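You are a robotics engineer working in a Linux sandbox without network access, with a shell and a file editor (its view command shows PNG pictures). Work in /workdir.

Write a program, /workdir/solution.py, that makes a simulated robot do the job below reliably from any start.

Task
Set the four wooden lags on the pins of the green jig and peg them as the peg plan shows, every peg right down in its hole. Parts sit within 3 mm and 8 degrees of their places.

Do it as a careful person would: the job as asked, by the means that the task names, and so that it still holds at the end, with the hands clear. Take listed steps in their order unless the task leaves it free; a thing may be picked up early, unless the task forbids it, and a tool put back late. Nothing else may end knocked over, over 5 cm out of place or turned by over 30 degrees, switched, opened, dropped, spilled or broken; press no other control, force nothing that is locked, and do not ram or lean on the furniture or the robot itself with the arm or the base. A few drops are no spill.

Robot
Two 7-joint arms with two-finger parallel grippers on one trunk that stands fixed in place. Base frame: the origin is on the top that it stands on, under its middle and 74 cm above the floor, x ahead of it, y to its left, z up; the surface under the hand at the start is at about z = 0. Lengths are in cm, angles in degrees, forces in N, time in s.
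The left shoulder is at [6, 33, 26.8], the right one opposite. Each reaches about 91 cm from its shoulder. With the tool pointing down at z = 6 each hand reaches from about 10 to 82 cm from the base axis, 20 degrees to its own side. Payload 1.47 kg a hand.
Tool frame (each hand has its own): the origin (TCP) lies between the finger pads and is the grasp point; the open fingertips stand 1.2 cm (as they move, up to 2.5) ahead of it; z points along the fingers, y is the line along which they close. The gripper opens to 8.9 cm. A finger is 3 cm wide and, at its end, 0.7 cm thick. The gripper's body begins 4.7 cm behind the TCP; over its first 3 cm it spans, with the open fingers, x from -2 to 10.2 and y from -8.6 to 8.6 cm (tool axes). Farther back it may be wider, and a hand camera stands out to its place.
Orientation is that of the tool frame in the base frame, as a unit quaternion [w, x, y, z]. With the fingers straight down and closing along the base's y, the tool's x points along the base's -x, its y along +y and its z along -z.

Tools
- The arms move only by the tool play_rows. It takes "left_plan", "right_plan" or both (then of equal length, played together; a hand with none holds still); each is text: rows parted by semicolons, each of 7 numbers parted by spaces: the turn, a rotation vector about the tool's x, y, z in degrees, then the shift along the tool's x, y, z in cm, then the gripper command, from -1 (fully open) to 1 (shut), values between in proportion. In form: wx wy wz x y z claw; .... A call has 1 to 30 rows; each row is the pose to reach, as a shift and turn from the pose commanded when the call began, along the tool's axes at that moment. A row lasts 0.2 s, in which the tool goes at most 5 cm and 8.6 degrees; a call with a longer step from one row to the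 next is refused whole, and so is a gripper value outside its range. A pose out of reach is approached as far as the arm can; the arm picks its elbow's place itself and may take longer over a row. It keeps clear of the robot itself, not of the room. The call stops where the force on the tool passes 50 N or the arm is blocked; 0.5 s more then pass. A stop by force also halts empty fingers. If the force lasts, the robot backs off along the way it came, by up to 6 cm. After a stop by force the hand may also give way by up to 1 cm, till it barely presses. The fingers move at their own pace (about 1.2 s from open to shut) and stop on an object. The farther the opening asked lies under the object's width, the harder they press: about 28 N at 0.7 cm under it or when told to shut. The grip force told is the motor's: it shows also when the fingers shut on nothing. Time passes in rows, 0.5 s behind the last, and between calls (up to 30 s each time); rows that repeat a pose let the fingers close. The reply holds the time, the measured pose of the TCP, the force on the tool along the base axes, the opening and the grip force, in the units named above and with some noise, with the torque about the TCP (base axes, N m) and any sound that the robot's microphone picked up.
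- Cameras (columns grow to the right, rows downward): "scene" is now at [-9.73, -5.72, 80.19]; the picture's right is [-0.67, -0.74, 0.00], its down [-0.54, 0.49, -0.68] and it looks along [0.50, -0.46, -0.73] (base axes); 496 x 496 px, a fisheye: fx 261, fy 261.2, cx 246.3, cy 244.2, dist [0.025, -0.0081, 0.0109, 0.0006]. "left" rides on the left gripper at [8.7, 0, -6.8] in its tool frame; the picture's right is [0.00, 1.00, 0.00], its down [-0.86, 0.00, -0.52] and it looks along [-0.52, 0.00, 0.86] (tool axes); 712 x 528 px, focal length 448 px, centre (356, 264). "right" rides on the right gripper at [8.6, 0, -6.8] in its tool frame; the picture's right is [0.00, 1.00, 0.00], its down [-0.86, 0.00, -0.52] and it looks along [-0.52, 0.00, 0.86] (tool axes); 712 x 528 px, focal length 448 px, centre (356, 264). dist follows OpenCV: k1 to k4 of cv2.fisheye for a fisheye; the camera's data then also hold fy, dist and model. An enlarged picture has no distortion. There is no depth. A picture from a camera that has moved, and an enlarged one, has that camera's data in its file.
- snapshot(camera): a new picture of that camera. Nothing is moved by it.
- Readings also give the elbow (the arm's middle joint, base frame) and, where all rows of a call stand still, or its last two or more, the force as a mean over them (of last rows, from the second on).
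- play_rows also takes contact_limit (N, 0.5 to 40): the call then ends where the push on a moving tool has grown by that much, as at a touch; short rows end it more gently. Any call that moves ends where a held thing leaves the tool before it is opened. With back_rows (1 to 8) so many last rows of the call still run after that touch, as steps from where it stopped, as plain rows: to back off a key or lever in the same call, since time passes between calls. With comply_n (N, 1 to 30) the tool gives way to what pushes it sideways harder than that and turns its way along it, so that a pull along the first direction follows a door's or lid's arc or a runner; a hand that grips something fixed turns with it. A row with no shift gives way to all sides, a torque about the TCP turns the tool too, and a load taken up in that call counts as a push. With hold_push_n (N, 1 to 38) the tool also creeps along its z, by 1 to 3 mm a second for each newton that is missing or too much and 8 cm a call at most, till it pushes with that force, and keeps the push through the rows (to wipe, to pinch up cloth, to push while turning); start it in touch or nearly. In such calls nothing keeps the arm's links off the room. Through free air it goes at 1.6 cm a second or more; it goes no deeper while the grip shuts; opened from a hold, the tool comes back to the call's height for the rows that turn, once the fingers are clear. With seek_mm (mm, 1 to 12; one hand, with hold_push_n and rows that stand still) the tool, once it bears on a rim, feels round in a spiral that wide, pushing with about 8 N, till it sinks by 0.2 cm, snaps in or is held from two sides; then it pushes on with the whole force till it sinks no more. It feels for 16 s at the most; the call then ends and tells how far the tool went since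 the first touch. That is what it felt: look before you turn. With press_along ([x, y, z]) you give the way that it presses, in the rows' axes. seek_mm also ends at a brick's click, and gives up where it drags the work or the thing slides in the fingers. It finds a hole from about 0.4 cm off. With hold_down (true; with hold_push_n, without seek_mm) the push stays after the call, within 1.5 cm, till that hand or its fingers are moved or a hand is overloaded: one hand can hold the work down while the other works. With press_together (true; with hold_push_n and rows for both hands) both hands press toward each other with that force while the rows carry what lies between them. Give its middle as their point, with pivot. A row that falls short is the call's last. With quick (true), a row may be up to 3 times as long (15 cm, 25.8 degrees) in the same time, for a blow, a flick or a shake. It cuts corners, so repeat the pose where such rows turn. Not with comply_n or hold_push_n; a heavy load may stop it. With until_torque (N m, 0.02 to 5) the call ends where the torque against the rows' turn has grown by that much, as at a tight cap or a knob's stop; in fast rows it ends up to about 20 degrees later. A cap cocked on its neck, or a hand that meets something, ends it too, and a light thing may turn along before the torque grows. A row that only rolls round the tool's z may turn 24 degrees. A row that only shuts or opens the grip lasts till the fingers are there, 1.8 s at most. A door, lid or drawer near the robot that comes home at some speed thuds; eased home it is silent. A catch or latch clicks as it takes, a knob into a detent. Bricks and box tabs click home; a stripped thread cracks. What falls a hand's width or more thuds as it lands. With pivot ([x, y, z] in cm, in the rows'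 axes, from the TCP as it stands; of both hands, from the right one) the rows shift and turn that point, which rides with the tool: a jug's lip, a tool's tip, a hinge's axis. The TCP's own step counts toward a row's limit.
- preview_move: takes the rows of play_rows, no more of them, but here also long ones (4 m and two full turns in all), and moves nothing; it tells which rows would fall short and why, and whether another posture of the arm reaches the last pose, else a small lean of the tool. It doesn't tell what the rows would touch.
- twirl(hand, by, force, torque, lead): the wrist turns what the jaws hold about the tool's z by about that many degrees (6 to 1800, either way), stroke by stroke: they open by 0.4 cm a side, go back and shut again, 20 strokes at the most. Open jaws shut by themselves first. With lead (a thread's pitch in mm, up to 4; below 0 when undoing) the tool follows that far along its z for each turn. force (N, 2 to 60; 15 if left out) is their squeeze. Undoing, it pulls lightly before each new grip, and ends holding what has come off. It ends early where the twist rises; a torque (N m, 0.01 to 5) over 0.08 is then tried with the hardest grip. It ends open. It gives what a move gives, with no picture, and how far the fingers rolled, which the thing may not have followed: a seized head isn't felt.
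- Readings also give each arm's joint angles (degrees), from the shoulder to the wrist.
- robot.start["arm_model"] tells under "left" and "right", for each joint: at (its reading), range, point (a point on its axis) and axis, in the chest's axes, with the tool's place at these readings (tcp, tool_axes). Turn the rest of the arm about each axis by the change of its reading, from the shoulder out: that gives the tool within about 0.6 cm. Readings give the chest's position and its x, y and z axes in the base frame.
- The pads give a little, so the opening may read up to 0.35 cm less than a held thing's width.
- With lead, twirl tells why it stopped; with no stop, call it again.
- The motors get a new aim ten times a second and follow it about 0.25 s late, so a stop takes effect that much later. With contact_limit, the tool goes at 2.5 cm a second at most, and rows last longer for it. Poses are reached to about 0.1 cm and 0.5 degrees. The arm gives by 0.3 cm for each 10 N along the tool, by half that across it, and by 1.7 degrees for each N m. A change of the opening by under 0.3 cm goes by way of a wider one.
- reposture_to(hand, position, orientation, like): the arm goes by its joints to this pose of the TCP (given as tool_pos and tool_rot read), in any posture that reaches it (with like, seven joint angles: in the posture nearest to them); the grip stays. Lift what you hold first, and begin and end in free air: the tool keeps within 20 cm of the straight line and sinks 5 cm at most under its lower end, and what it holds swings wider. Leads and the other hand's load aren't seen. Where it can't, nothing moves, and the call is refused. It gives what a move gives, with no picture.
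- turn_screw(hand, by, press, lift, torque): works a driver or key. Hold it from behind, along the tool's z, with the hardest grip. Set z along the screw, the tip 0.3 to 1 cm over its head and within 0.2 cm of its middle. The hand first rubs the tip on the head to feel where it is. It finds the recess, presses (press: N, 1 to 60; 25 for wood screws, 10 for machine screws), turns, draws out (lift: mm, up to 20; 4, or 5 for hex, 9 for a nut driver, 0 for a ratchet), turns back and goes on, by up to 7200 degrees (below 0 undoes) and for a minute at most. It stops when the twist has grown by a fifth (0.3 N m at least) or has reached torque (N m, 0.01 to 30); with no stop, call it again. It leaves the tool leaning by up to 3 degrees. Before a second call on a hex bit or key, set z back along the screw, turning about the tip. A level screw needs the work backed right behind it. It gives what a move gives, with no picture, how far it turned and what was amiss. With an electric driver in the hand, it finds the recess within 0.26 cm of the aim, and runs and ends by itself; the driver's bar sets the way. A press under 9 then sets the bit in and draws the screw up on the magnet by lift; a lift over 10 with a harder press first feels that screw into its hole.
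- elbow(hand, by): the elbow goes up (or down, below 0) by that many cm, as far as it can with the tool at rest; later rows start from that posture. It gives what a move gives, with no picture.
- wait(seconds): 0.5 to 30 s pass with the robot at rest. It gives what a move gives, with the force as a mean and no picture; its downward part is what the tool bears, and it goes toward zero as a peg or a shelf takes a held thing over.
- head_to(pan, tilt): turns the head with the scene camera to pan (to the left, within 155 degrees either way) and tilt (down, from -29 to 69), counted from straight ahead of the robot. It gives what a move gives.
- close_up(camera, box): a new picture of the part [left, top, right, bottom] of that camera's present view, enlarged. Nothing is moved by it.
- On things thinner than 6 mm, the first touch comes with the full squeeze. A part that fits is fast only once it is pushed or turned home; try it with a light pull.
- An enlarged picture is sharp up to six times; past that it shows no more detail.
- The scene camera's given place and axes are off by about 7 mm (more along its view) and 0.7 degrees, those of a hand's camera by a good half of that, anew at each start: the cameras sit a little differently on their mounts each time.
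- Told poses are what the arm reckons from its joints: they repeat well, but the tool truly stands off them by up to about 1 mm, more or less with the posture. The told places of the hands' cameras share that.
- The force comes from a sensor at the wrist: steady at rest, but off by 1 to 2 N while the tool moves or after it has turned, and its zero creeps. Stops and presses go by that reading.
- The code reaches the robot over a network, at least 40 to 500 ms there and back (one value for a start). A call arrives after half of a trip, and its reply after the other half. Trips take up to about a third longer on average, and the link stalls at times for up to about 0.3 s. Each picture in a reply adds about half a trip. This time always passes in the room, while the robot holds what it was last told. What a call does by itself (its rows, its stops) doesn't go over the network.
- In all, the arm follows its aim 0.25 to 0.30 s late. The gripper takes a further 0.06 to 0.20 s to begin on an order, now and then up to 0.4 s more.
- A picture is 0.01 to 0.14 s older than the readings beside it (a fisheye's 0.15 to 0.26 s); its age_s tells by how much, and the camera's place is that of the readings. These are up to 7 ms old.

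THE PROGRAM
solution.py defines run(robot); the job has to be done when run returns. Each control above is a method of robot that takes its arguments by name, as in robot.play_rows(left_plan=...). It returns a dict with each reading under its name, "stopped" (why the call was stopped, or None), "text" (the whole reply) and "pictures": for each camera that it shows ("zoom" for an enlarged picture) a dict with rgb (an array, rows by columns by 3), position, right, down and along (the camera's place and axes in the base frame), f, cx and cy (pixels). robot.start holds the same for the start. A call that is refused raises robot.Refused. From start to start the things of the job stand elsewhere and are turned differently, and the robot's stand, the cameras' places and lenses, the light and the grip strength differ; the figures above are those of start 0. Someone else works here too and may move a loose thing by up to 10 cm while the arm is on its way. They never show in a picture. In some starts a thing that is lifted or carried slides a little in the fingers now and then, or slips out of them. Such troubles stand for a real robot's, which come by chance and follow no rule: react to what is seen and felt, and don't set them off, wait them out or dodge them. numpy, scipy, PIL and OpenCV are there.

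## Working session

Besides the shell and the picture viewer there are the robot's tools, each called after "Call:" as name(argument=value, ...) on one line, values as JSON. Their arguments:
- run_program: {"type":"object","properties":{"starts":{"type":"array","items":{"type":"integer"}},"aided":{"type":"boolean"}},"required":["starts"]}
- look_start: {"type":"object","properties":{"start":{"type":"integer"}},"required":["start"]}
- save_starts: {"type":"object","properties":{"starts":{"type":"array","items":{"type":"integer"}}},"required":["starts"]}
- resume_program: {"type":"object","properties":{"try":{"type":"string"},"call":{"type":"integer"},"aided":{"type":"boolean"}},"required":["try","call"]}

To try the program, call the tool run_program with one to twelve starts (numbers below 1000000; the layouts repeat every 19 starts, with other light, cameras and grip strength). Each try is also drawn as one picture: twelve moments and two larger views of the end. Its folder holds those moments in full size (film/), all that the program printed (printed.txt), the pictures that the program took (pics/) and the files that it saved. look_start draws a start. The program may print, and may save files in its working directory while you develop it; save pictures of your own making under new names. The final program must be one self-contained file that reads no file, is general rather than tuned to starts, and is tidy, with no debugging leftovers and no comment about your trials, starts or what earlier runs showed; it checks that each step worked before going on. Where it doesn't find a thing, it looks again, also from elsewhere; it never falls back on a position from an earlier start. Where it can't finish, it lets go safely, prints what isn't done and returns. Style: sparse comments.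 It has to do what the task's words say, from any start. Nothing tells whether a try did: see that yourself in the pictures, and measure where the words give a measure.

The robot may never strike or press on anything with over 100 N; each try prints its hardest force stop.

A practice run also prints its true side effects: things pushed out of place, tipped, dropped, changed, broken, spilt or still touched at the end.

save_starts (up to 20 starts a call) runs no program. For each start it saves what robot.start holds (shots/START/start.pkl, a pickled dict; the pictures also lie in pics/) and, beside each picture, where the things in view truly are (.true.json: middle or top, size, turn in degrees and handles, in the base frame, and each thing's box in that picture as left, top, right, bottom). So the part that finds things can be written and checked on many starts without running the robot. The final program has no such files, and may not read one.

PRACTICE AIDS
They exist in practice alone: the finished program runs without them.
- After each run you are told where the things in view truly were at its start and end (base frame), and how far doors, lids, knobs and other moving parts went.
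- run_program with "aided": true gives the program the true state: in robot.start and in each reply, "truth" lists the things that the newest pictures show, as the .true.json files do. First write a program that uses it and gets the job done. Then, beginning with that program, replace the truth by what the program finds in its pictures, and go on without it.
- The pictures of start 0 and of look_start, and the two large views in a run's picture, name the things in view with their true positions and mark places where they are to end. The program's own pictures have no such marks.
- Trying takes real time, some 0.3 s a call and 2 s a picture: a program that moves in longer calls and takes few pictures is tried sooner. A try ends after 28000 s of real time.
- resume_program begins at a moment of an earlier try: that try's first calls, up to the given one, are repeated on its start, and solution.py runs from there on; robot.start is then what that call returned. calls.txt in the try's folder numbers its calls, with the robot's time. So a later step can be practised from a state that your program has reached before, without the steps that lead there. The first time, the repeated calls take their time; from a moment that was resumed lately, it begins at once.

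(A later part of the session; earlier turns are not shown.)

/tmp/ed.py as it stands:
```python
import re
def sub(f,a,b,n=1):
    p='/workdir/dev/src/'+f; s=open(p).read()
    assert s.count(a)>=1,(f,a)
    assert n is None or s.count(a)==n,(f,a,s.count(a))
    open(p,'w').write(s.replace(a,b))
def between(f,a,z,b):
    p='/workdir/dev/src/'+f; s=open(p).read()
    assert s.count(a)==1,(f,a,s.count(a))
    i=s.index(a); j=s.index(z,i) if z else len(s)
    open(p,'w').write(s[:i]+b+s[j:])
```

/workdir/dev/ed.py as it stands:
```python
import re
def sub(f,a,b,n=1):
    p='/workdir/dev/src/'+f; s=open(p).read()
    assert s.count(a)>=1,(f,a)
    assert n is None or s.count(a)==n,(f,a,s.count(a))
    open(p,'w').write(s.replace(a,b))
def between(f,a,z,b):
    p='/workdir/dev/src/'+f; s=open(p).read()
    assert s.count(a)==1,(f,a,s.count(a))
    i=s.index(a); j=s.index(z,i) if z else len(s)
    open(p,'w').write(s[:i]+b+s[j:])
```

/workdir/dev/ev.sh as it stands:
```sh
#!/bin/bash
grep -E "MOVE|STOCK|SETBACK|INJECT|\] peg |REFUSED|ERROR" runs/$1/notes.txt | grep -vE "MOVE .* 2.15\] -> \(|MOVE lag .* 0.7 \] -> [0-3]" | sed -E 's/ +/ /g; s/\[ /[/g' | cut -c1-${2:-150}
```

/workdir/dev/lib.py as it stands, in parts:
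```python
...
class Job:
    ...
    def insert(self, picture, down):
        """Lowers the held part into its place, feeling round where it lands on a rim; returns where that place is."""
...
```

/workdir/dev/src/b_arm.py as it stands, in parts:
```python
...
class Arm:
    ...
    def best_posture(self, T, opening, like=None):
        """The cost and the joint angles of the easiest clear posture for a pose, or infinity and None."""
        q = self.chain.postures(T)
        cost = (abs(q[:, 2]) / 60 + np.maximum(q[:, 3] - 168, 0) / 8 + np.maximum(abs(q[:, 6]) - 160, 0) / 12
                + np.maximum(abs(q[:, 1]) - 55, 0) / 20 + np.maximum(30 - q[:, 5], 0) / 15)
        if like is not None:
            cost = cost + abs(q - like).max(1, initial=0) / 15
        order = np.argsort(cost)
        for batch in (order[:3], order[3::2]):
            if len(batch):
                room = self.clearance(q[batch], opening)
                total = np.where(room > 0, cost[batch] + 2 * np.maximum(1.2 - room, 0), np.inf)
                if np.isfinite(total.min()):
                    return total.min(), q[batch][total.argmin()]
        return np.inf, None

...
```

View /workdir/v/a.png

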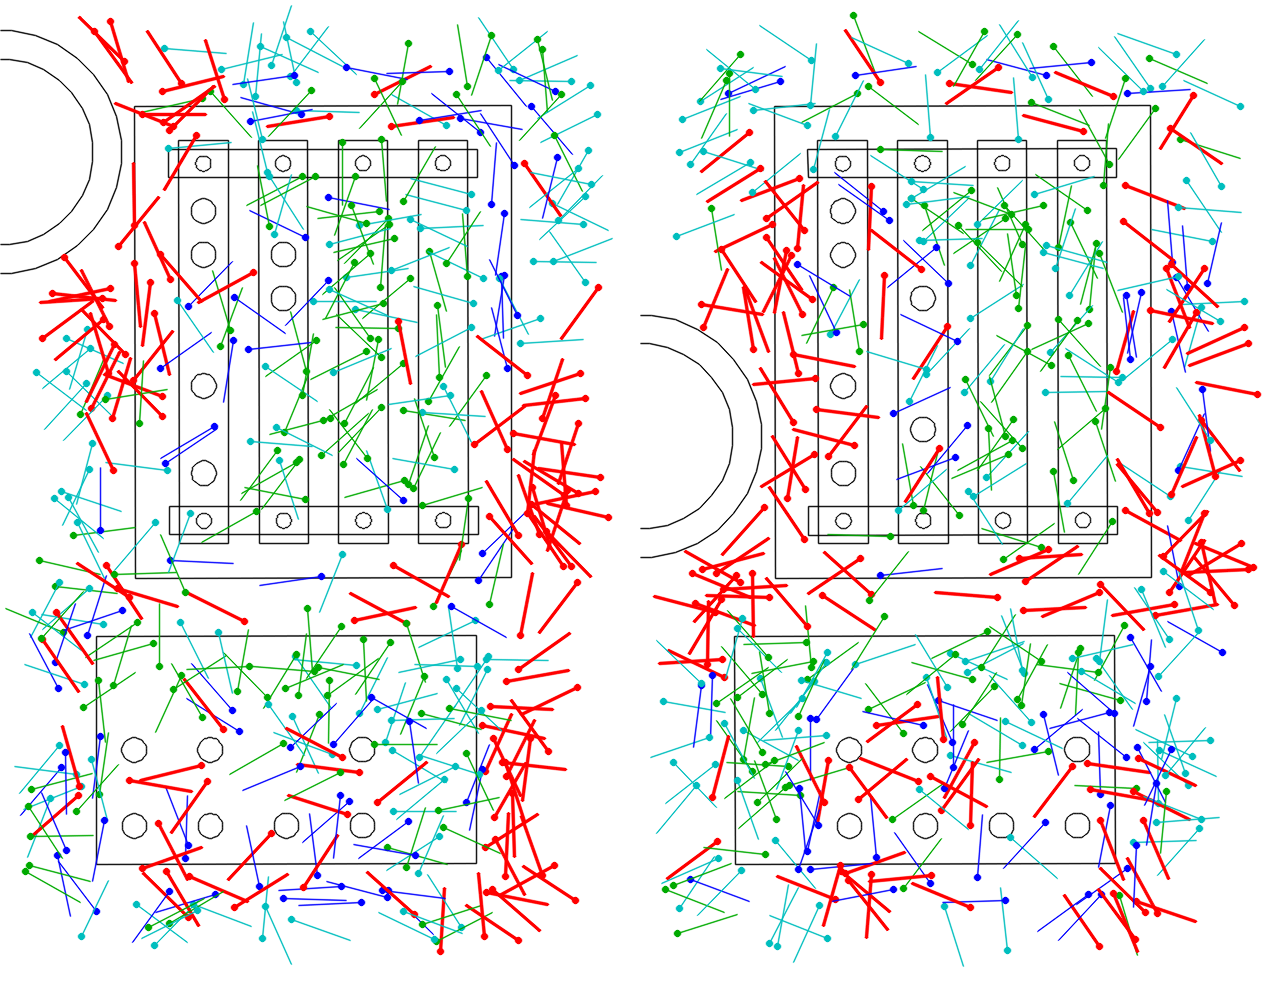

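```bash
cd /workdir; cat > /tmp/e1.py <<'E'
import sys; sys.path.insert(0,'/workdir/dev')
from ed import *
sub('b_arm.py',"np.maximum(q[:, 3] - 168, 0) / 8 + np.maximum(abs(q[:, 6]) - 160, 0) / 12","np.maximum(q[:, 3] - 168, 0) ** 2 / 30 + np.maximum(abs(q[:, 6]) - 160, 0) / 12")
E
python3 /tmp/e1.py; python3 dev/build.py; python3 dev/t_plan.py 0 1 2 3 4 5 6 7 8 9 10 11 12 13 14 | cut -c1-215
```

```text
1844 lines
0 jy-43 lags4 0:3g0 1:3g0 2:4g0 3:3g0 (0,0):3g1 (0,1):3g1 (1,1):1g0 (0,4):1g0 (1,2):1g0 (0,6):0g0 (2,2):1g0 (1,5):0g0 (2,3):2g0 (2,4):1g0 (3,0):1g0 (3,3):1g0 (3,5):1g0 undone []
1 jy-33 lags4 0:8g5[6s] 1:4g1[2s] 2:3g0 3:4g1 (0,4):3g1 (0,1):2g0 (0,6):1g0 (0,0):2g0 (1,2):1g0 (1,5):1g0 (1,1):1g0 (2,3):1g0 (2,4):1g0 (2,2):1g0 (3,3):1g0 (3,5):1g0 (3,0):1g0 undone []
2 jy-28 lags4 0:4g2 1:2g0 2:3g0[2s] 3:10g6[2s] (0,6):3g1 (0,4):3g1 (0,1):1g0 (1,5):1g0 (0,0):1g0 (1,2):1g0 (1,1):1g0 (2,4):1g0 (2,3):1g0 (2,2):1g0 (3,5):1g0 (3,3):1g0 (3,0):1g0 undone []
3 jy-33 lags4 0:8g5[6s] 1:4g1 2:4g1 3:5g0 (0,4):3g0 (0,1):2g0 (0,0):2g0 (0,6):1g0 (1,2):1g0 (1,1):1g0 (1,5):1g0 (2,3):1g0 (2,2):1g0 (2,4):1g0 (3,3):1g0 (3,5):1g0 (3,0):1g0 undone []
4 jy-43 lags4 0:5g0[2s] 1:3g0 2:4g0 3:3g0 (0,0):3g1 (0,1):3g1 (1,1):1g0 (0,4):1g0 (1,2):1g0 (0,6):1g0 (2,2):1g0 (1,5):0g0 (2,3):2g0 (2,4):1g0 (3,0):1g0 (3,3):1g0 (3,5):1g0 undone []
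5 jy-38 lags4 0:6g2[3s] 1:5g0 2:4g1 3:4g1 (0,1):4g1 (0,0):4g1 (0,4):1g0 (1,1):1g0 (1,2):2g0 (0,6):1g0 (1,5):1g0 (2,2):1g0 (2,3):1g0 (2,4):1g0 (3,0):1g0 (3,3):1g0 (3,5):1g0 undone []
6 jy-43 lags4 0:3g0 1:4g0 2:3g0 3:3g0 (0,0):3g0 (0,1):3g0 (1,1):1g0 (0,4):1g0 (1,2):1g0 (0,6):0g0 (2,2):1g0 (1,5):1g0 (2,3):1g0 (2,4):1g0 (3,0):1g0 (3,3):1g0 (3,5):1g0 undone []
7 jy-43 lags4 0:5g0[2s] 1:3g0 2:4g0 3:3g0 (0,0):3g1 (0,1):3g0 (1,1):1g0 (0,4):1g0 (1,2):1g0 (0,6):1g0 (2,2):1g0 (1,5):1g0 (2,3):1g0 (2,4):1g0 (3,0):1g0 (3,3):1g0 (3,5):1g0 undone []
8 jy-38 lags4 0:5g2[3s] 1:4g0 2:4g1 3:4g1 (0,1):4g1 (0,0):4g1 (0,4):1g0 (1,1):1g0 (1,2):2g0 (0,6):1g0 (1,5):1g0 (2,2):1g0 (2,3):1g0 (2,4):1g0 (3,0):1g0 (3,3):1g0 (3,5):1g0 undone []
9 jy-33 lags3 0:8g5[5s] 1:4g1[2s] 2:8g1 undone [3, (0, 0), (0, 1), (0, 4), (0, 6), (1, 1), (1, 2), (1, 5), (2, 2), (2, 3), (2, 4), (3, 0), (3, 3), (3, 5)]
10 jy-43 lags4 0:4g0[2s] 1:4g0 2:4g0 3:6g3 (0,0):3g1 (0,1):3g1 (1,1):1g0 (0,4):1g0 (1,2):1g0 (0,6):0g0 (2,2):1g0 (1,5):0g0 (2,3):1g0 (2,4):1g0 (3,0):1g0 (3,3):1g0 (3,5):1g0 undone []
11 jy-33 lags3 0:8g5[5s] 1:4g1 2:3g0 undone [3, (0, 0), (0, 1), (0, 4), (0, 6), (1, 1), (1, 2), (1, 5), (2, 2), (2, 3), (2, 4), (3, 0), (3, 3), (3, 5)]
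12 jy-43 lags4 0:4g0 1:3g0 2:4g0 3:4g0 (0,0):3g1 (0,1):3g0 (1,1):1g0 (0,4):1g0 (1,2):1g0 (0,6):0g0 (2,2):1g0 (1,5):1g0 (2,3):1g0 (2,4):1g0 (3,0):1g0 (3,3):1g0 (3,5):1g0 undone []
13 jy-33 lags4 0:8g5[6s] 1:4g1 2:6g1[3s] 3:5g1 (0,4):3g0 (0,1):2g0 (0,0):2g0 (0,6):1g0 (1,2):1g0 (1,1):1g0 (1,5):1g0 (2,3):1g0 (2,2):1g0 (2,4):1g0 (3,3):1g0 (3,5):1g0 (3,0):1g0 undone []
14 jy-33 lags3 0:8g5[5s] 1:4g1 2:6g3 undone [3, (0, 0), (0, 1), (0, 4), (0, 6), (1, 1), (1, 2), (1, 5), (2, 2), (2, 3), (2, 4), (3, 0), (3, 3), (3, 5)]
```

Call:
run_program(starts=[100,101,102,103,104,105,106,107,108,109])

```text
start 100: the program ran to its end; ended at 402 s after 281 calls; force stops 0; side effects: none; picture: runs/018_start100/film.png
truly, at the start (base frame, cm): dobby lag middle [8.1, -14.2, 0.7], turned -83.0 degrees; black peg middle [13.0, -55.5, 2.2], turned -90.0 degrees; black peg middle [13.0, -59.5, 2.2], turned -90.0 degrees; black peg middle [13.0, -63.5, 2.2], turned -90.0 degrees; red peg middle [29.0, -59.5, 2.2], turned -90.0 degrees; dobby lag middle [17.3, -10.3, 0.7], turned -90.0 degrees; black peg middle [17.0, -55.5, 2.2], turned -90.0 degrees; black peg middle [17.0, -59.5, 2.2], turned -90.0 degrees; black peg middle [17.0, -63.5, 2.2], turned -90.0 degrees; dobby lag middle [23.2, -11.2, 0.7], turned -90.0 degrees; black peg middle [21.0, -55.5, 2.2], turned -90.0 degrees; black peg middle [21.0, -59.5, 2.2], turned -90.0 degrees; black peg middle [21.0, -63.5, 2.2], turned -90.0 degrees; dobby lag middle [34.4, -10.2, 0.7], turned -96.0 degrees; black peg middle [25.0, -55.5, 2.2], turned -90.0 degrees; black peg middle [25.0, -59.5, 2.2], turned -90.0 degrees
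truly, at the end (base frame, cm): dobby lag middle [29.3, -38.0, 2.3], turned -90.0 degrees; black peg middle [20.9, -33.5, 3.4], turned -40.0 degrees; black peg middle [25.2, -38.1, 3.4], turned -17.0 degrees; black peg middle [29.4, -42.6, 3.4], turned -50.0 degrees; red peg middle [16.7, -44.9, 3.4], turned -60.0 degrees; dobby lag middle [25.1, -38.1, 2.3], turned -90.0 degrees; black peg middle [16.7, -40.3, 3.4], turned -110.0 degrees; black peg middle [25.1, -35.8, 3.4], turned -10.0 degrees; black peg middle [29.3, -38.0, 3.4], turned -40.0 degrees; dobby lag middle [20.9, -38.1, 2.3], turned 90.0 degrees; black peg middle [16.7, -31.1, 3.4], turned -20.0 degrees; black peg middle [20.9, -35.8, 3.4], turned 0.0 degrees; black peg middle [25.1, -40.4, 3.4], turned -40.0 degrees; dobby lag middle [16.7, -38.0, 2.3], turned -90.0 degrees; black peg middle [16.7, -33.4, 3.4], turned -164.0 degrees; black peg middle [20.9, -42.7, 3.4], turned -40.0 degrees
truly, parts that move: mailer right front ear turns from 90 (shut) to 0 (open) degrees: -0 at the start, -0 to -0 on the way, -0 at the end; mailer right side turns from 90 (shut) to 0 (open) degrees: 0 at the start, 0 to 0 on the way, 0 at the end; mailer inner wall turns from 90 (shut) to 0 (open) degrees: 0 at the start, 0 to 0 on the way, 0 at the end; mailer wall top turns from 90 (shut) to 0 (open) degrees: -0 at the start, -0 to -0 on the way, -0 at the end
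All lags are on their pins and pegged as the plan shows.

start 101: the program ran to its end; ended at 564 s after 314 calls; force stops 0; side effects: none; picture: runs/018_start101/film.png
truly, at the start (base frame, cm): dobby lag middle [8.8, -16.5, 0.7], turned -112.0 degrees; black peg middle [13.0, -60.5, 2.2], turned -90.0 degrees; black peg middle [13.0, -64.5, 2.2], turned -90.0 degrees; black peg middle [5.1, -69.8, 1.7], turned 44.0 degrees; red peg middle [29.0, -64.5, 2.2], turned -90.0 degrees; dobby lag middle [18.5, -15.9, 0.7], turned -96.0 degrees; black peg middle [17.0, -60.5, 2.2], turned -90.0 degrees; black peg middle [17.0, -64.5, 2.2], turned -90.0 degrees; black peg middle [17.0, -68.5, 2.2], turned -90.0 degrees; dobby lag middle [24.5, -13.7, 0.7], turned -92.0 degrees; black peg middle [21.0, -60.5, 2.2], turned -90.0 degrees; black peg middle [21.0, -64.5, 2.2], turned -90.0 degrees; black peg middle [21.0, -68.5, 2.2], turned -90.0 degrees; dobby lag middle [31.0, -17.9, 0.7], turned -88.0 degrees; black peg middle [25.0, -60.5, 2.2], turned -90.0 degrees; black peg middle [25.0, -64.5, 2.2], turned -90.0 degrees
truly, at the end (base frame, cm): dobby lag middle [20.9, -43.0, 2.3], turned 90.0 degrees; black peg middle [20.9, -40.7, 3.4], turned -40.0 degrees; black peg middle [25.1, -45.4, 3.4], turned -51.0 degrees; black peg middle [16.7, -38.4, 3.4], turned 70.0 degrees; red peg middle [16.7, -49.9, 3.4], turned -70.0 degrees; dobby lag middle [29.3, -43.0, 2.3], turned -90.0 degrees; black peg middle [16.7, -45.3, 3.4], turned -80.0 degrees; black peg middle [25.1, -43.1, 3.4], turned -51.0 degrees; black peg middle [29.4, -47.6, 3.4], turned -70.0 degrees; dobby lag middle [25.1, -43.1, 2.3], turned 90.0 degrees; black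 peg middle [16.7, -36.1, 3.4], turned 10.0 degrees; black peg middle [20.9, -47.6, 3.4], turned -70.0 degrees; black peg middle [29.3, -43.0, 3.4], turned -20.0 degrees; dobby lag middle [16.7, -43.0, 2.3], turned -90.0 degrees; black peg middle [20.8, -38.4, 3.4], turned -20.0 degrees; black peg middle [25.1, -40.8, 3.4], turned -10.0 degrees
truly, parts that move: mailer right front ear turns from 90 (shut) to 0 (open) degrees: -0 at the start, -0 to -0 on the way, -0 at the end; mailer right side turns from 90 (shut) to 0 (open) degrees: 0 at the start, 0 to 0 on the way, 0 at the end; mailer inner wall turns from 90 (shut) to 0 (open) degrees: 0 at the start, 0 to 0 on the way, 0 at the end; mailer wall top turns from 90 (shut) to 0 (open) degrees: -0 at the start, -0 to -0 on the way, -0 at the end; mailer front wall turns from 90 (shut) to 0 (open) degrees: -0 at the start, -0 to -0 on the way, -0 at the end
Setback: the part slipped out of the fingers.
All lags are on their pins and pegged as the plan shows.

start 102: the program ran to its end; ended at 417 s after 287 calls; force stops 0; side effects: none; picture: runs/018_start102/film.png
truly, at the start (base frame, cm): dobby lag middle [11.5, -12.2, 0.7], turned -83.0 degrees; black peg middle [13.0, -60.5, 2.2], turned -90.0 degrees; black peg middle [13.0, -64.5, 2.2], turned -90.0 degrees; black peg middle [8.8, -55.7, 1.7], turned 33.0 degrees; red peg middle [29.0, -64.5, 2.2], turned -90.0 degrees; dobby lag middle [18.4, -12.5, 0.7], turned -86.0 degrees; black peg middle [17.0, -60.5, 2.2], turned -90.0 degrees; black peg middle [17.0, -64.5, 2.2], turned -90.0 degrees; black peg middle [17.0, -68.5, 2.2], turned -90.0 degrees; dobby lag middle [25.6, -17.7, 0.7], turned -91.0 degrees; black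 peg middle [21.0, -60.5, 2.2], turned -90.0 degrees; black peg middle [21.0, -64.5, 2.2], turned -90.0 degrees; black peg middle [21.0, -68.5, 2.2], turned -90.0 degrees; dobby lag middle [35.6, -13.3, 0.7], turned -117.0 degrees; black peg middle [25.0, -60.5, 2.2], turned -90.0 degrees; black peg middle [25.0, -64.5, 2.2], turned -90.0 degrees
truly, at the end (base frame, cm): dobby lag middle [29.3, -43.0, 2.3], turned -90.0 degrees; black peg middle [20.9, -40.7, 3.4], turned 10.0 degrees; black peg middle [25.0, -45.3, 3.4], turned -50.0 degrees; black peg middle [16.6, -38.4, 3.4], turned 44.0 degrees; red peg middle [16.7, -49.9, 3.4], turned -70.0 degrees; dobby lag middle [25.0, -43.0, 2.3], turned -90.0 degrees; black peg middle [16.7, -45.4, 3.4], turned -110.0 degrees; black peg middle [25.0, -43.0, 3.4], turned -50.0 degrees; black peg middle [29.4, -47.6, 3.4], turned -70.0 degrees; dobby lag middle [16.7, -43.0, 2.3], turned 90.0 degrees; black peg middle [20.9, -38.4, 3.4], turned -110.0 degrees; black peg middle [25.0, -40.7, 3.4], turned -60.0 degrees; black peg middle [29.4, -36.1, 3.4], turned -30.0 degrees; dobby lag middle [20.9, -43.0, 2.3], turned -90.0 degrees; black peg middle [16.7, -36.1, 3.4], turned -64.0 degrees; black peg middle [20.9, -47.6, 3.4], turned -50.0 degrees
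truly, parts that move: mailer right front ear turns from 90 (shut) to 0 (open) degrees: -0 at the start, -0 to -0 on the way, -0 at the end; mailer right side turns from 90 (shut) to 0 (open) degrees: 0 at the start, 0 to 0 on the way, 0 at the end; mailer inner wall turns from 90 (shut) to 0 (open) degrees: 0 at the start, 0 to 0 on the way, 0 at the end; mailer wall top turns from 90 (shut) to 0 (open) degrees: -0 at the start, -0 to -0 on the way, -0 at the end; mailer right back ear turns from 90 (shut) to 0 (open) degrees: 0 at the start, 0 to 0 on the way, 0 at the end
All lags are on their pins and pegged as the plan shows.

start 103: the program ran to its end; ended at 449 s after 282 calls; force stops 0; side effects: none; picture: runs/018_start103/film.png
truly, at the start (base frame, cm): dobby lag middle [7.1, -14.3, 0.7], turned -92.0 degrees; black peg middle [13.0, -55.5, 2.2], turned -90.0 degrees; black peg middle [13.0, -59.5, 2.2], turned -90.0 degrees; black peg middle [13.0, -63.5, 2.2], turned -90.0 degrees; red peg middle [29.0, -59.5, 2.2], turned -90.0 degrees; dobby lag middle [17.9, -10.8, 0.7], turned -94.0 degrees; black peg middle [17.0, -55.5, 2.2], turned -90.0 degrees; black peg middle [17.0, -59.5, 2.2], turned -90.0 degrees; black peg middle [17.0, -63.5, 2.2], turned -90.0 degrees; dobby lag middle [23.4, -11.1, 0.7], turned -89.0 degrees; black peg middle [21.0, -55.5, 2.2], turned -90.0 degrees; black peg middle [21.0, -59.5, 2.2], turned -90.0 degrees; black peg middle [21.0, -63.5, 2.2], turned -90.0 degrees; dobby lag middle [34.5, -8.4, 0.7], turned -88.0 degrees; black peg middle [25.0, -55.5, 2.2], turned -90.0 degrees; black peg middle [25.0, -59.5, 2.2], turned -90.0 degrees
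truly, at the end (base frame, cm): dobby lag middle [29.3, -38.0, 2.3], turned -90.0 degrees; black peg middle [21.0, -33.4, 3.4], turned -40.0 degrees; black peg middle [25.1, -38.1, 3.4], turned -20.0 degrees; black peg middle [29.4, -42.6, 3.4], turned -50.0 degrees; red peg middle [16.7, -45.0, 3.4], turned -60.0 degrees; dobby lag middle [25.1, -38.0, 2.3], turned -90.0 degrees; black peg middle [16.7, -40.3, 3.4], turned -110.0 degrees; black peg middle [25.1, -35.8, 3.4], turned -10.0 degrees; black peg middle [29.3, -38.0, 3.4], turned -40.0 degrees; dobby lag middle [20.9, -38.0, 2.3], turned -90.0 degrees; black peg middle [16.8, -31.1, 3.4], turned -20.0 degrees; black peg middle [20.9, -35.7, 3.4], turned 0.0 degrees; black peg middle [25.1, -40.4, 3.4], turned -40.0 degrees; dobby lag middle [16.7, -38.0, 2.3], turned -90.0 degrees; black peg middle [16.7, -33.4, 3.4], turned -100.0 degrees; black peg middle [21.0, -42.6, 3.4], turned -40.0 degrees
truly, parts that move: mailer right side turns from 90 (shut) to 0 (open) degrees: 0 at the start, 0 to 0 on the way, 0 at the end; mailer inner wall turns from 90 (shut) to 0 (open) degrees: 0 at the start, 0 to 0 on the way, 0 at the end
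All lags are on their pins and pegged as the plan shows.

start 104: the program ran to its end; ended at 449 s after 310 calls; force stops 0; side effects: none; picture: runs/018_start104/film.png
truly, at the start (base frame, cm): dobby lag middle [4.0, -15.8, 0.7], turned -59.0 degrees; black peg middle [13.0, -50.5, 2.2], turned -90.0 degrees; black peg middle [13.0, -54.5, 2.2], turned -90.0 degrees; black peg middle [-1.0, -54.4, 1.7], turned -73.0 degrees; red peg middle [29.0, -54.5, 2.2], turned -90.0 degrees; dobby lag middle [16.9, -4.5, 0.7], turned -76.0 degrees; black peg middle [17.0, -50.5, 2.2], turned -90.0 degrees; black peg middle [17.0, -54.5, 2.2], turned -90.0 degrees; black peg middle [17.0, -58.5, 2.2], turned -90.0 degrees; dobby lag middle [25.0, -2.1, 0.7], turned -90.0 degrees; black peg middle [21.0, -50.5, 2.2], turned -90.0 degrees; black peg middle [21.0, -54.5, 2.2], turned -90.0 degrees; black peg middle [21.0, -58.5, 2.2], turned -90.0 degrees; dobby lag middle [36.2, -4.9, 0.7], turned -89.0 degrees; black peg middle [25.0, -50.5, 2.2], turned -90.0 degrees; black peg middle [25.0, -54.5, 2.2], turned -90.0 degrees
truly, at the end (base frame, cm): dobby lag middle [29.3, -33.0, 2.3], turned -90.0 degrees; black peg middle [20.9, -28.3, 3.4], turned -10.0 degrees; black peg middle [25.2, -30.6, 3.4], turned -20.0 degrees; black peg middle [16.7, -26.1, 3.4], turned 43.0 degrees; red peg middle [16.7, -39.9, 3.4], turned -90.0 degrees; dobby lag middle [20.9, -32.9, 2.3], turned -90.0 degrees; black peg middle [20.9, -30.6, 3.4], turned -50.0 degrees; black peg middle [25.1, -35.2, 3.4], turned -50.0 degrees; black peg middle [29.4, -26.0, 3.4], turned -10.0 degrees; dobby lag middle [25.1, -32.9, 2.3], turned -90.0 degrees; black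 peg middle [16.7, -28.4, 3.4], turned -50.0 degrees; black peg middle [25.2, -32.9, 3.4], turned -80.0 degrees; black peg middle [29.4, -32.9, 3.4], turned -80.0 degrees; dobby lag middle [16.7, -33.0, 2.3], turned -90.0 degrees; black peg middle [16.7, -35.3, 3.4], turned -130.0 degrees; black peg middle [21.0, -37.5, 3.4], turned -50.0 degrees
truly, parts that move: mailer right front ear turns from 90 (shut) to 0 (open) degrees: -0 at the start, -0 to -0 on the way, -0 at the end; mailer right side turns from 90 (shut) to 0 (open) degrees: 0 at the start, 0 to 0 on the way, 0 at the end
All lags are on their pins and pegged as the plan shows.

start 105: the program ran to its end; ended at 460 s after 312 calls; force stops 0; side effects: none; picture: runs/018_start105/film.png
truly, at the start (base frame, cm): dobby lag middle [10.9, -9.1, 0.7], turned -94.0 degrees; black peg middle [13.0, -60.5, 2.2], turned -90.0 degrees; black peg middle [13.0, -64.5, 2.2], turned -90.0 degrees; black peg middle [13.0, -68.5, 2.2], turned -90.0 degrees; red peg middle [29.0, -64.5, 2.2], turned -90.0 degrees; dobby lag middle [17.9, -12.2, 0.7], turned -81.0 degrees; black peg middle [17.0, -60.5, 2.2], turned -90.0 degrees; black peg middle [17.0, -64.5, 2.2], turned -90.0 degrees; black peg middle [17.0, -68.5, 2.2], turned -90.0 degrees; dobby lag middle [24.3, -17.5, 0.7], turned -94.0 degrees; black peg middle [21.0, -60.5, 2.2], turned -90.0 degrees; black peg middle [21.0, -64.5, 2.2], turned -90.0 degrees; black peg middle [21.0, -68.5, 2.2], turned -90.0 degrees; dobby lag middle [31.9, -12.9, 0.7], turned -94.0 degrees; black peg middle [25.0, -60.5, 2.2], turned -90.0 degrees; black peg middle [25.0, -64.5, 2.2], turned -90.0 degrees
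truly, at the end (base frame, cm): dobby lag middle [29.3, -43.1, 2.3], turned -90.0 degrees; black peg middle [16.7, -45.3, 3.4], turned -110.0 degrees; black peg middle [25.1, -43.0, 3.4], turned -51.0 degrees; black peg middle [29.3, -47.7, 3.4], turned -70.0 degrees; red peg middle [16.7, -49.9, 3.4], turned -70.0 degrees; dobby lag middle [25.1, -43.0, 2.3], turned 90.0 degrees; black peg middle [20.9, -38.4, 3.4], turned -90.0 degrees; black peg middle [20.9, -47.6, 3.4], turned -70.0 degrees; black peg middle [29.4, -43.1, 3.4], turned -30.0 degrees; dobby lag middle [20.9, -43.0, 2.3], turned 90.0 degrees; black peg middle [16.7, -38.4, 3.4], turned -68.0 degrees; black peg middle [20.9, -40.7, 3.4], turned -20.0 degrees; black peg middle [25.1, -45.3, 3.4], turned -40.0 degrees; dobby lag middle [16.7, -43.0, 2.3], turned 90.0 degrees; black peg middle [16.7, -36.1, 3.4], turned -110.0 degrees; black peg middle [25.1, -40.7, 3.4], turned -10.0 degrees
truly, parts that move: mailer right front ear turns from 90 (shut) to 0 (open) degrees: -0 at the start, -0 to -0 on the way, -0 at the end; mailer right side turns from 90 (shut) to 0 (open) degrees: 0 at the start, 0 to 0 on the way, 0 at the end; mailer inner wall turns from 90 (shut) to 0 (open) degrees: 0 at the start, 0 to 0 on the way, 0 at the end; mailer wall top turns from 90 (shut) to 0 (open) degrees: -0 at the start, -0 to -0 on the way, -0 at the end
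Setback: the black peg does not seem to be in its place.
Setback: the black peg does not seem to be in its place.
Setback: the black peg does not seem to be in its place.
All lags are on their pins and pegged as the plan shows.

start 106: the program ran to its end; ended at 395 s after 286 calls; force stops 0; side effects: none; picture: runs/018_start106/film.png
truly, at the start (base frame, cm): dobby lag middle [10.6, -15.5, 0.7], turned -105.0 degrees; black peg middle [13.0, -50.5, 2.2], turned -90.0 degrees; black peg middle [13.0, -54.5, 2.2], turned -90.0 degrees; black peg middle [4.0, -50.4, 1.7], turned -83.0 degrees; red peg middle [29.0, -54.5, 2.2], turned -90.0 degrees; dobby lag middle [18.8, -6.3, 0.7], turned -88.0 degrees; black peg middle [17.0, -50.5, 2.2], turned -90.0 degrees; black peg middle [17.0, -54.5, 2.2], turned -90.0 degrees; black peg middle [17.0, -58.5, 2.2], turned -90.0 degrees; dobby lag middle [24.3, -4.8, 0.7], turned -93.0 degrees; black peg middle [21.0, -50.5, 2.2], turned -90.0 degrees; black peg middle [21.0, -54.5, 2.2], turned -90.0 degrees; black peg middle [21.0, -58.5, 2.2], turned -90.0 degrees; dobby lag middle [36.3, -3.7, 0.7], turned -106.0 degrees; black peg middle [25.0, -50.5, 2.2], turned -90.0 degrees; black peg middle [25.0, -54.5, 2.2], turned -90.0 degrees
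truly, at the end (base frame, cm): dobby lag middle [29.3, -33.0, 2.3], turned 90.0 degrees; black peg middle [20.9, -37.5, 3.4], turned -50.0 degrees; black peg middle [25.1, -30.6, 3.4], turned -20.0 degrees; black peg middle [16.7, -26.0, 3.4], turned 62.0 degrees; red peg middle [16.6, -39.9, 3.4], turned -120.0 degrees; dobby lag middle [20.9, -33.0, 2.3], turned -90.0 degrees; black peg middle [20.9, -30.6, 3.4], turned -50.0 degrees; black peg middle [25.1, -35.3, 3.4], turned -40.0 degrees; black peg middle [29.3, -26.0, 3.4], turned -10.0 degrees; dobby lag middle [16.6, -33.0, 2.3], turned -90.0 degrees; black peg middle [16.7, -35.3, 3.4], turned 0.0 degrees; black peg middle [20.9, -28.3, 3.4], turned -50.0 degrees; black peg middle [29.3, -33.0, 3.4], turned -80.0 degrees; dobby lag middle [25.1, -33.0, 2.3], turned -90.0 degrees; black peg middle [16.6, -28.4, 3.4], turned -60.0 degrees; black peg middle [25.1, -32.9, 3.4], turned -40.0 degrees
All lags are on their pins and pegged as the plan shows.

start 107: the program ran to its end; ended at 452 s after 299 calls; force stops 0; side effects: none; picture: runs/018_start107/film.png
truly, at the start (base frame, cm): dobby lag middle [10.0, -13.8, 0.7], turned -108.0 degrees; black peg middle [13.0, -60.5, 2.2], turned -90.0 degrees; black peg middle [13.0, -64.5, 2.2], turned -90.0 degrees; black peg middle [13.0, -68.5, 2.2], turned -90.0 degrees; red peg middle [29.0, -64.5, 2.2], turned -90.0 degrees; dobby lag middle [18.9, -18.0, 0.7], turned -92.0 degrees; black peg middle [17.0, -60.5, 2.2], turned -90.0 degrees; black peg middle [17.0, -64.5, 2.2], turned -90.0 degrees; black peg middle [17.0, -68.5, 2.2], turned -90.0 degrees; dobby lag middle [24.0, -16.5, 0.7], turned -90.0 degrees;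 black peg middle [21.0, -60.5, 2.2], turned -90.0 degrees; black peg middle [21.0, -64.5, 2.2], turned -90.0 degrees; black peg middle [21.0, -68.5, 2.2], turned -90.0 degrees; dobby lag middle [29.8, -12.0, 0.7], turned -92.0 degrees; black peg middle [25.0, -60.5, 2.2], turned -90.0 degrees; black peg middle [25.0, -64.5, 2.2], turned -90.0 degrees
truly, at the end (base frame, cm): dobby lag middle [20.9, -43.0, 2.3], turned 90.0 degrees; black peg middle [16.7, -45.2, 3.4], turned -110.0 degrees; black peg middle [25.1, -43.0, 3.4], turned -50.0 degrees; black peg middle [29.3, -47.7, 3.4], turned -70.0 degrees; red peg middle [16.7, -49.9, 3.4], turned -70.0 degrees; dobby lag middle [29.3, -43.1, 2.3], turned -90.0 degrees; black peg middle [20.9, -38.4, 3.4], turned -89.0 degrees; black peg middle [20.9, -47.6, 3.4], turned -60.0 degrees; black peg middle [29.3, -43.1, 3.4], turned -71.0 degrees; dobby lag middle [25.1, -43.0, 2.3], turned 90.0 degrees; black peg middle [16.7, -38.4, 3.4], turned -91.0 degrees; black peg middle [25.1, -40.7, 3.4], turned -40.0 degrees; black peg middle [29.3, -36.2, 3.4], turned -30.0 degrees; dobby lag middle [16.7, -43.0, 2.3], turned -90.0 degrees; black peg middle [16.7, -36.0, 3.4], turned -110.0 degrees; black peg middle [20.9, -40.7, 3.4], turned -20.0 degrees
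truly, parts that move: mailer right front ear turns from 90 (shut) to 0 (open) degrees: -0 at the start, -0 to -0 on the way, -0 at the end; mailer right side turns from 90 (shut) to 0 (open) degrees: 0 at the start, 0 to 0 on the way, 0 at the end; mailer inner wall turns from 90 (shut) to 0 (open) degrees: 0 at the start, 0 to 0 on the way, 0 at the end; mailer wall top turns from 90 (shut) to 0 (open) degrees: -0 at the start, -0 to -0 on the way, -0 at the end; mailer front wall turns from 90 (shut) to 0 (open) degrees: -0 at the start, -0 to -0 on the way, -0 at the end
Setback: the part slipped out of the fingers.
All lags are on their pins and pegged as the plan shows.

start 108: the program ran to its end; ended at 745 s after 462 calls; force stops 0; side effects: none; picture: runs/018_start108/film.png
truly, at the start (base frame, cm): dobby lag middle [11.9, -7.8, 0.7], turned -101.0 degrees; black peg middle [13.0, -50.5, 2.2], turned -90.0 degrees; black peg middle [13.0, -54.5, 2.2], turned -90.0 degrees; black peg middle [13.0, -58.5, 2.2], turned -90.0 degrees; red peg middle [29.0, -54.5, 2.2], turned -90.0 degrees; dobby lag middle [18.8, -7.6, 0.7], turned -89.0 degrees; black peg middle [17.0, -50.5, 2.2], turned -90.0 degrees; black peg middle [17.0, -54.5, 2.2], turned -90.0 degrees; black peg middle [17.0, -58.5, 2.2], turned -90.0 degrees; dobby lag middle [24.0, -5.2, 0.7], turned -91.0 degrees; black peg middle [21.0, -50.5, 2.2], turned -90.0 degrees; black peg middle [21.0, -54.5, 2.2], turned -90.0 degrees; black peg middle [21.0, -58.5, 2.2], turned -90.0 degrees; dobby lag middle [39.5, -5.7, 0.7], turned -124.0 degrees; black peg middle [25.0, -50.5, 2.2], turned -90.0 degrees; black peg middle [25.0, -54.5, 2.2], turned -90.0 degrees
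truly, at the end (base frame, cm): dobby lag middle [29.3, -32.9, 2.3], turned 90.0 degrees; black peg middle [21.0, -37.6, 3.4], turned -39.0 degrees; black peg middle [25.0, -30.7, 3.4], turned -20.0 degrees; black peg middle [29.2, -26.0, 3.4], turned -10.0 degrees; red peg middle [16.7, -39.8, 3.4], turned -150.0 degrees; dobby lag middle [20.9, -33.0, 2.3], turned -90.0 degrees; black peg middle [16.7, -26.0, 3.4], turned -30.0 degrees; black peg middle [25.0, -32.9, 3.4], turned -50.0 degrees; black peg middle [29.3, -37.5, 3.4], turned -70.0 degrees; dobby lag middle [16.7, -32.9, 2.3], turned -90.0 degrees; black peg middle [16.7, -28.3, 3.4], turned 40.0 degrees; black peg middle [20.9, -30.7, 3.4], turned -59.0 degrees; black peg middle [25.0, -35.2, 3.4], turned -80.0 degrees; dobby lag middle [25.1, -33.0, 2.3], turned -90.0 degrees; black peg middle [16.7, -35.3, 3.4], turned 0.0 degrees; black peg middle [20.9, -28.4, 3.4], turned -9.0 degrees
truly, parts that move: mailer right front ear turns from 90 (shut) to 0 (open) degrees: -0 at the start, -0 to -0 on the way, -0 at the end; mailer right side turns from 90 (shut) to 0 (open) degrees: 0 at the start, 0 to 0 on the way, 0 at the end
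Setback: the lag is not where it was.
Setback: the black peg is not where it was.
All lags are on their pins and pegged as the plan shows.

start 109: the program ran to its end; ended at 589 s after 350 calls; force stops 0; side effects: none; picture: runs/018_start109/film.png
truly, at the start (base frame, cm): dobby lag middle [11.2, -3.0, 0.7], turned 76.0 degrees; black peg middle [13.0, -50.5, 2.2], turned -90.0 degrees; black peg middle [13.0, -54.5, 2.2], turned -90.0 degrees; black peg middle [2.8, -57.6, 1.7], turned -83.0 degrees; red peg middle [29.0, -54.5, 2.2], turned -90.0 degrees; dobby lag middle [18.0, -6.5, 0.7], turned -90.0 degrees; black peg middle [17.0, -50.5, 2.2], turned -90.0 degrees; black peg middle [17.0, -54.5, 2.2], turned -90.0 degrees; black peg middle [17.0, -58.5, 2.2], turned -90.0 degrees; dobby lag middle [23.7, 0.3, 0.7], turned 94.0 degrees; black peg middle [21.0, -50.5, 2.2], turned -90.0 degrees; black peg middle [21.0, -54.5, 2.2], turned -90.0 degrees; black peg middle [21.0, -58.5, 2.2], turned -90.0 degrees; dobby lag middle [32.6, -2.6, 0.7], turned -110.0 degrees; black peg middle [25.0, -50.5, 2.2], turned -90.0 degrees; black peg middle [25.0, -54.5, 2.2], turned -90.0 degrees
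truly, at the end (base frame, cm): dobby lag middle [29.3, -33.0, 2.3], turned -90.0 degrees; black peg middle [20.9, -37.5, 3.4], turned -50.0 degrees; black peg middle [25.1, -35.2, 3.4], turned -30.0 degrees; black peg middle [16.7, -26.1, 3.4], turned 53.0 degrees; red peg middle [16.8, -39.9, 3.4], turned -163.0 degrees; dobby lag middle [16.7, -33.0, 2.3], turned -90.0 degrees; black peg middle [20.9, -30.6, 3.4], turned -50.0 degrees; black peg middle [29.4, -37.6, 3.4], turned -30.0 degrees; black peg middle [29.3, -26.1, 3.4], turned -51.0 degrees; dobby lag middle [20.9, -32.9, 2.3], turned 90.0 degrees; black peg middle [16.8, -28.4, 3.4], turned -50.0 degrees; black peg middle [20.9, -28.3, 3.4], turned -50.0 degrees; black peg middle [25.1, -30.6, 3.4], turned -50.0 degrees; dobby lag middle [25.1, -32.9, 2.3], turned -90.0 degrees; black peg middle [16.8, -35.3, 3.4], turned 0.0 degrees; black peg middle [25.1, -33.0, 3.4], turned -50.0 degrees
truly, parts that move: mailer right front ear turns from 90 (shut) to 0 (open) degrees: -0 at the start, -0 to -0 on the way, -0 at the end; mailer right side turns from 90 (shut) to 0 (open) degrees: 0 at the start, 0 to 0 on the way, 0 at the end; mailer inner wall turns from 90 (shut) to 0 (open) degrees: 0 at the start, 0 to 0 on the way, 0 at the end; mailer wall top turns from 90 (shut) to 0 (open) degrees: -0 at the start, -0 to -0 on the way, -0 at the end; mailer front wall turns from 90 (shut) to 0 (open) degrees: -0 at the start, -0 to -0 on the way, -0 at the end
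Setback: the hand cannot get over the place.
Setback: the part slipped out of the fingers.
All lags are on their pins and pegged as the plan shows.
```

```bash
cd /workdir; wc -l dev/src/*.py; for s in 105 108 109; do echo == $s; bash dev/ev.sh 018_start$s | cut -c1-220 | head -60; done
```

```text
  204 dev/src/a_geo.py
  300 dev/src/b_arm.py
  104 dev/src/c_eye.py
  100 dev/src/d_fit.py
   95 dev/src/e_parts.py
  361 dev/src/f_find.py
  255 dev/src/g_bench.py
  346 dev/src/h_job.py
 1765 total
== 105
[34s c19 p9] STOCK 0 l[10.9 -9.2 0.7]t0 l[17.9 -12.2 0.7]t0 l[24.3 -17.5 0.7]t0 l[32. -12.9 0.7]t0 rack 13 undone 17
[263s c164 p44] SETBACK the black peg does not seem to be in its place
[273s c174 p48] STOCK 0 rack 8 undone 8
[312s c203 p54] SETBACK the black peg does not seem to be in its place
[323s c213 p58] STOCK 0 rack 6 undone 6
[423s c283 p73] SETBACK the black peg does not seem to be in its place
[434s c293 p77] STOCK 0 rack 1 undone 1
[460s c312 p82] STOCK 0 rack 0 undone 0
== 108
[37s c19 p9] STOCK 0 l[11.9 -7.8 0.7]t0 l[18.8 -7.5 0.7]t0 l[24. -5.2 0.7]t0 l[39.5 -5.7 0.7]t0 rack 13 undone 17
[101s c60 p21] SETBACK the lag is not where it was
[120s c74 p27] STOCK 0 l[40.7 -11.1 0.7]t0 l[12. -7.8 0.7]t0 rack 13 undone 15
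[462s c310 p83] peg 0.35 0.21 0.98374414 0.20 [20.91 -28.38 4.38] 179.48
[475s c316 p86] peg 0.35 0.19 0.97140044 0.19 [16.72 -25.99 4.34] 179.39
[475s c316 p86] STOCK 0 b[20.9 -28.4 4.6]t180 b[16.7 -26. 4.5]t180 rack 0 undone 2
[475s c316 p86] MOVE black peg [20.91 -30.65 3.35] -> in the rack [12.97 -58.56 2.15] cost 6.35 grip 1 [-1.06 0. 1.16] [-87. -3. -11. 144. 27. 75. -15
[501s c330 p89] MOVE black peg [20.93 -37.53 3.35] -> in the rack [12.96 -50.56 2.15] cost 4.63 grip 0 [-0.71 0. 1.21] [-95. -26. -2. 163. 23. 72. -15
[522s c344 p92] MOVE lag [20.91 -32.96 2.3 ] -> None [23.99 -11.55 0.7 ] cost 7.66 grip 2.95 [-0.96 0. 1.66] [6. 5. 26. 136. 20. 77. -158.]
[588s c376 p103] peg 0.03 0.00 5.0050734e-05 0.00 [18.97 -26.54 3.65] 49.96
[604s c382 p106] peg 0.07 0.04 0.0 0.00 [18.43 -25.95 5.62] 136.17
[623s c389 p109] peg 0.07 0.01 0.1731602 0.00 [33.48 -42.19 1.86] 78.54
[636s c395 p112] peg 0.07 0.02 0.015258252 0.00 [33.4 -40.83 1.74] 64.30
[650s c402 p115] peg 0.07 0.03 0.00021203294 0.00 [21.25 -44.08 3.62] 39.81
[663s c408 p118] peg 0.36 0.20 0.99170494 0.19 [19.48 -11.58 2.64] 178.24
[663s c408 p118] STOCK 0 l[24.1 -11.5 0.7]t0 b[19.5 -11.6 2.8]t180 rack 2 undone 4
[730s c453 p129] MOVE black peg [19.5 -11.57 2.84] -> None [26.38 -6.29 0.65] cost 10.95 grip 10.50 [-2.12 -0. -2.76] [72. 13. 2. 130. -32. 74. 154.]
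[736s c456 p130] SETBACK the black peg is not where it was
[744s c462 p132] STOCK 0 rack 0 undone 0
== 109
[52s c30 p14] peg 0.14 0.05 0.79332614 0.04 [11.85 -66.33 1.81] 166.17
[65s c38 p17] peg 0.35 0.17 0.79606754 0.14 [2.73 -57.71 1.58] 0.56
[65s c38 p17] STOCK 0 l[18. -6.4 0.7]t0 l[23.8 0.3 0.7]t0 l[11.3 -2.9 0.7]t0 l[32.7 -2.5 0.7]t0 b[2.7 -57.7 1.6]t0 rack 12 undone 17
[76s c39 p17] SETBACK the hand cannot get over the place
[132s c65 p29] peg 0.33 0.17 0.88659304 0.15 [2.78 -57.73 1.48] 0.34
[132s c65 p29] STOCK 0 l[18.1 -6.4 0.7]t0 l[23.8 0.3 0.7]t0 l[32.7 -2.5 0.7]t0 l[11.4 -2.9 0.7]t0 b[2.8 -57.7 1.7]t0 rack 12 undone 17
[252s c137 p49] MOVE black peg [2.78 -57.73 1.66] -> (0, 0) [16.72 -26.13 3.35] cost 1.84 grip 0 [-0.71 0. 1.21] [10. -32. -6. 168. 12. 76. -160.]
[444s c258 p74] SETBACK the part slipped out of the fingers
[470s c274 p81] peg 0.34 0.17 0.8994823 0.15 [18.34 -53.53 3.27] 0.37
[470s c274 p81] STOCK 0 b[18.3 -53.5 3.5]t0 rack 4 undone 5
[470s c274 p81] MOVE black peg [18.34 -53.52 3.45] -> (3, 5) [29.39 -37.64 3.35] cost 0.86 grip 0 [-0.71 0. 1.21] [16. -28. 2. 168. -39. 59. 134.]
[589s c350 p98] STOCK 0 rack 0 undone 0
```

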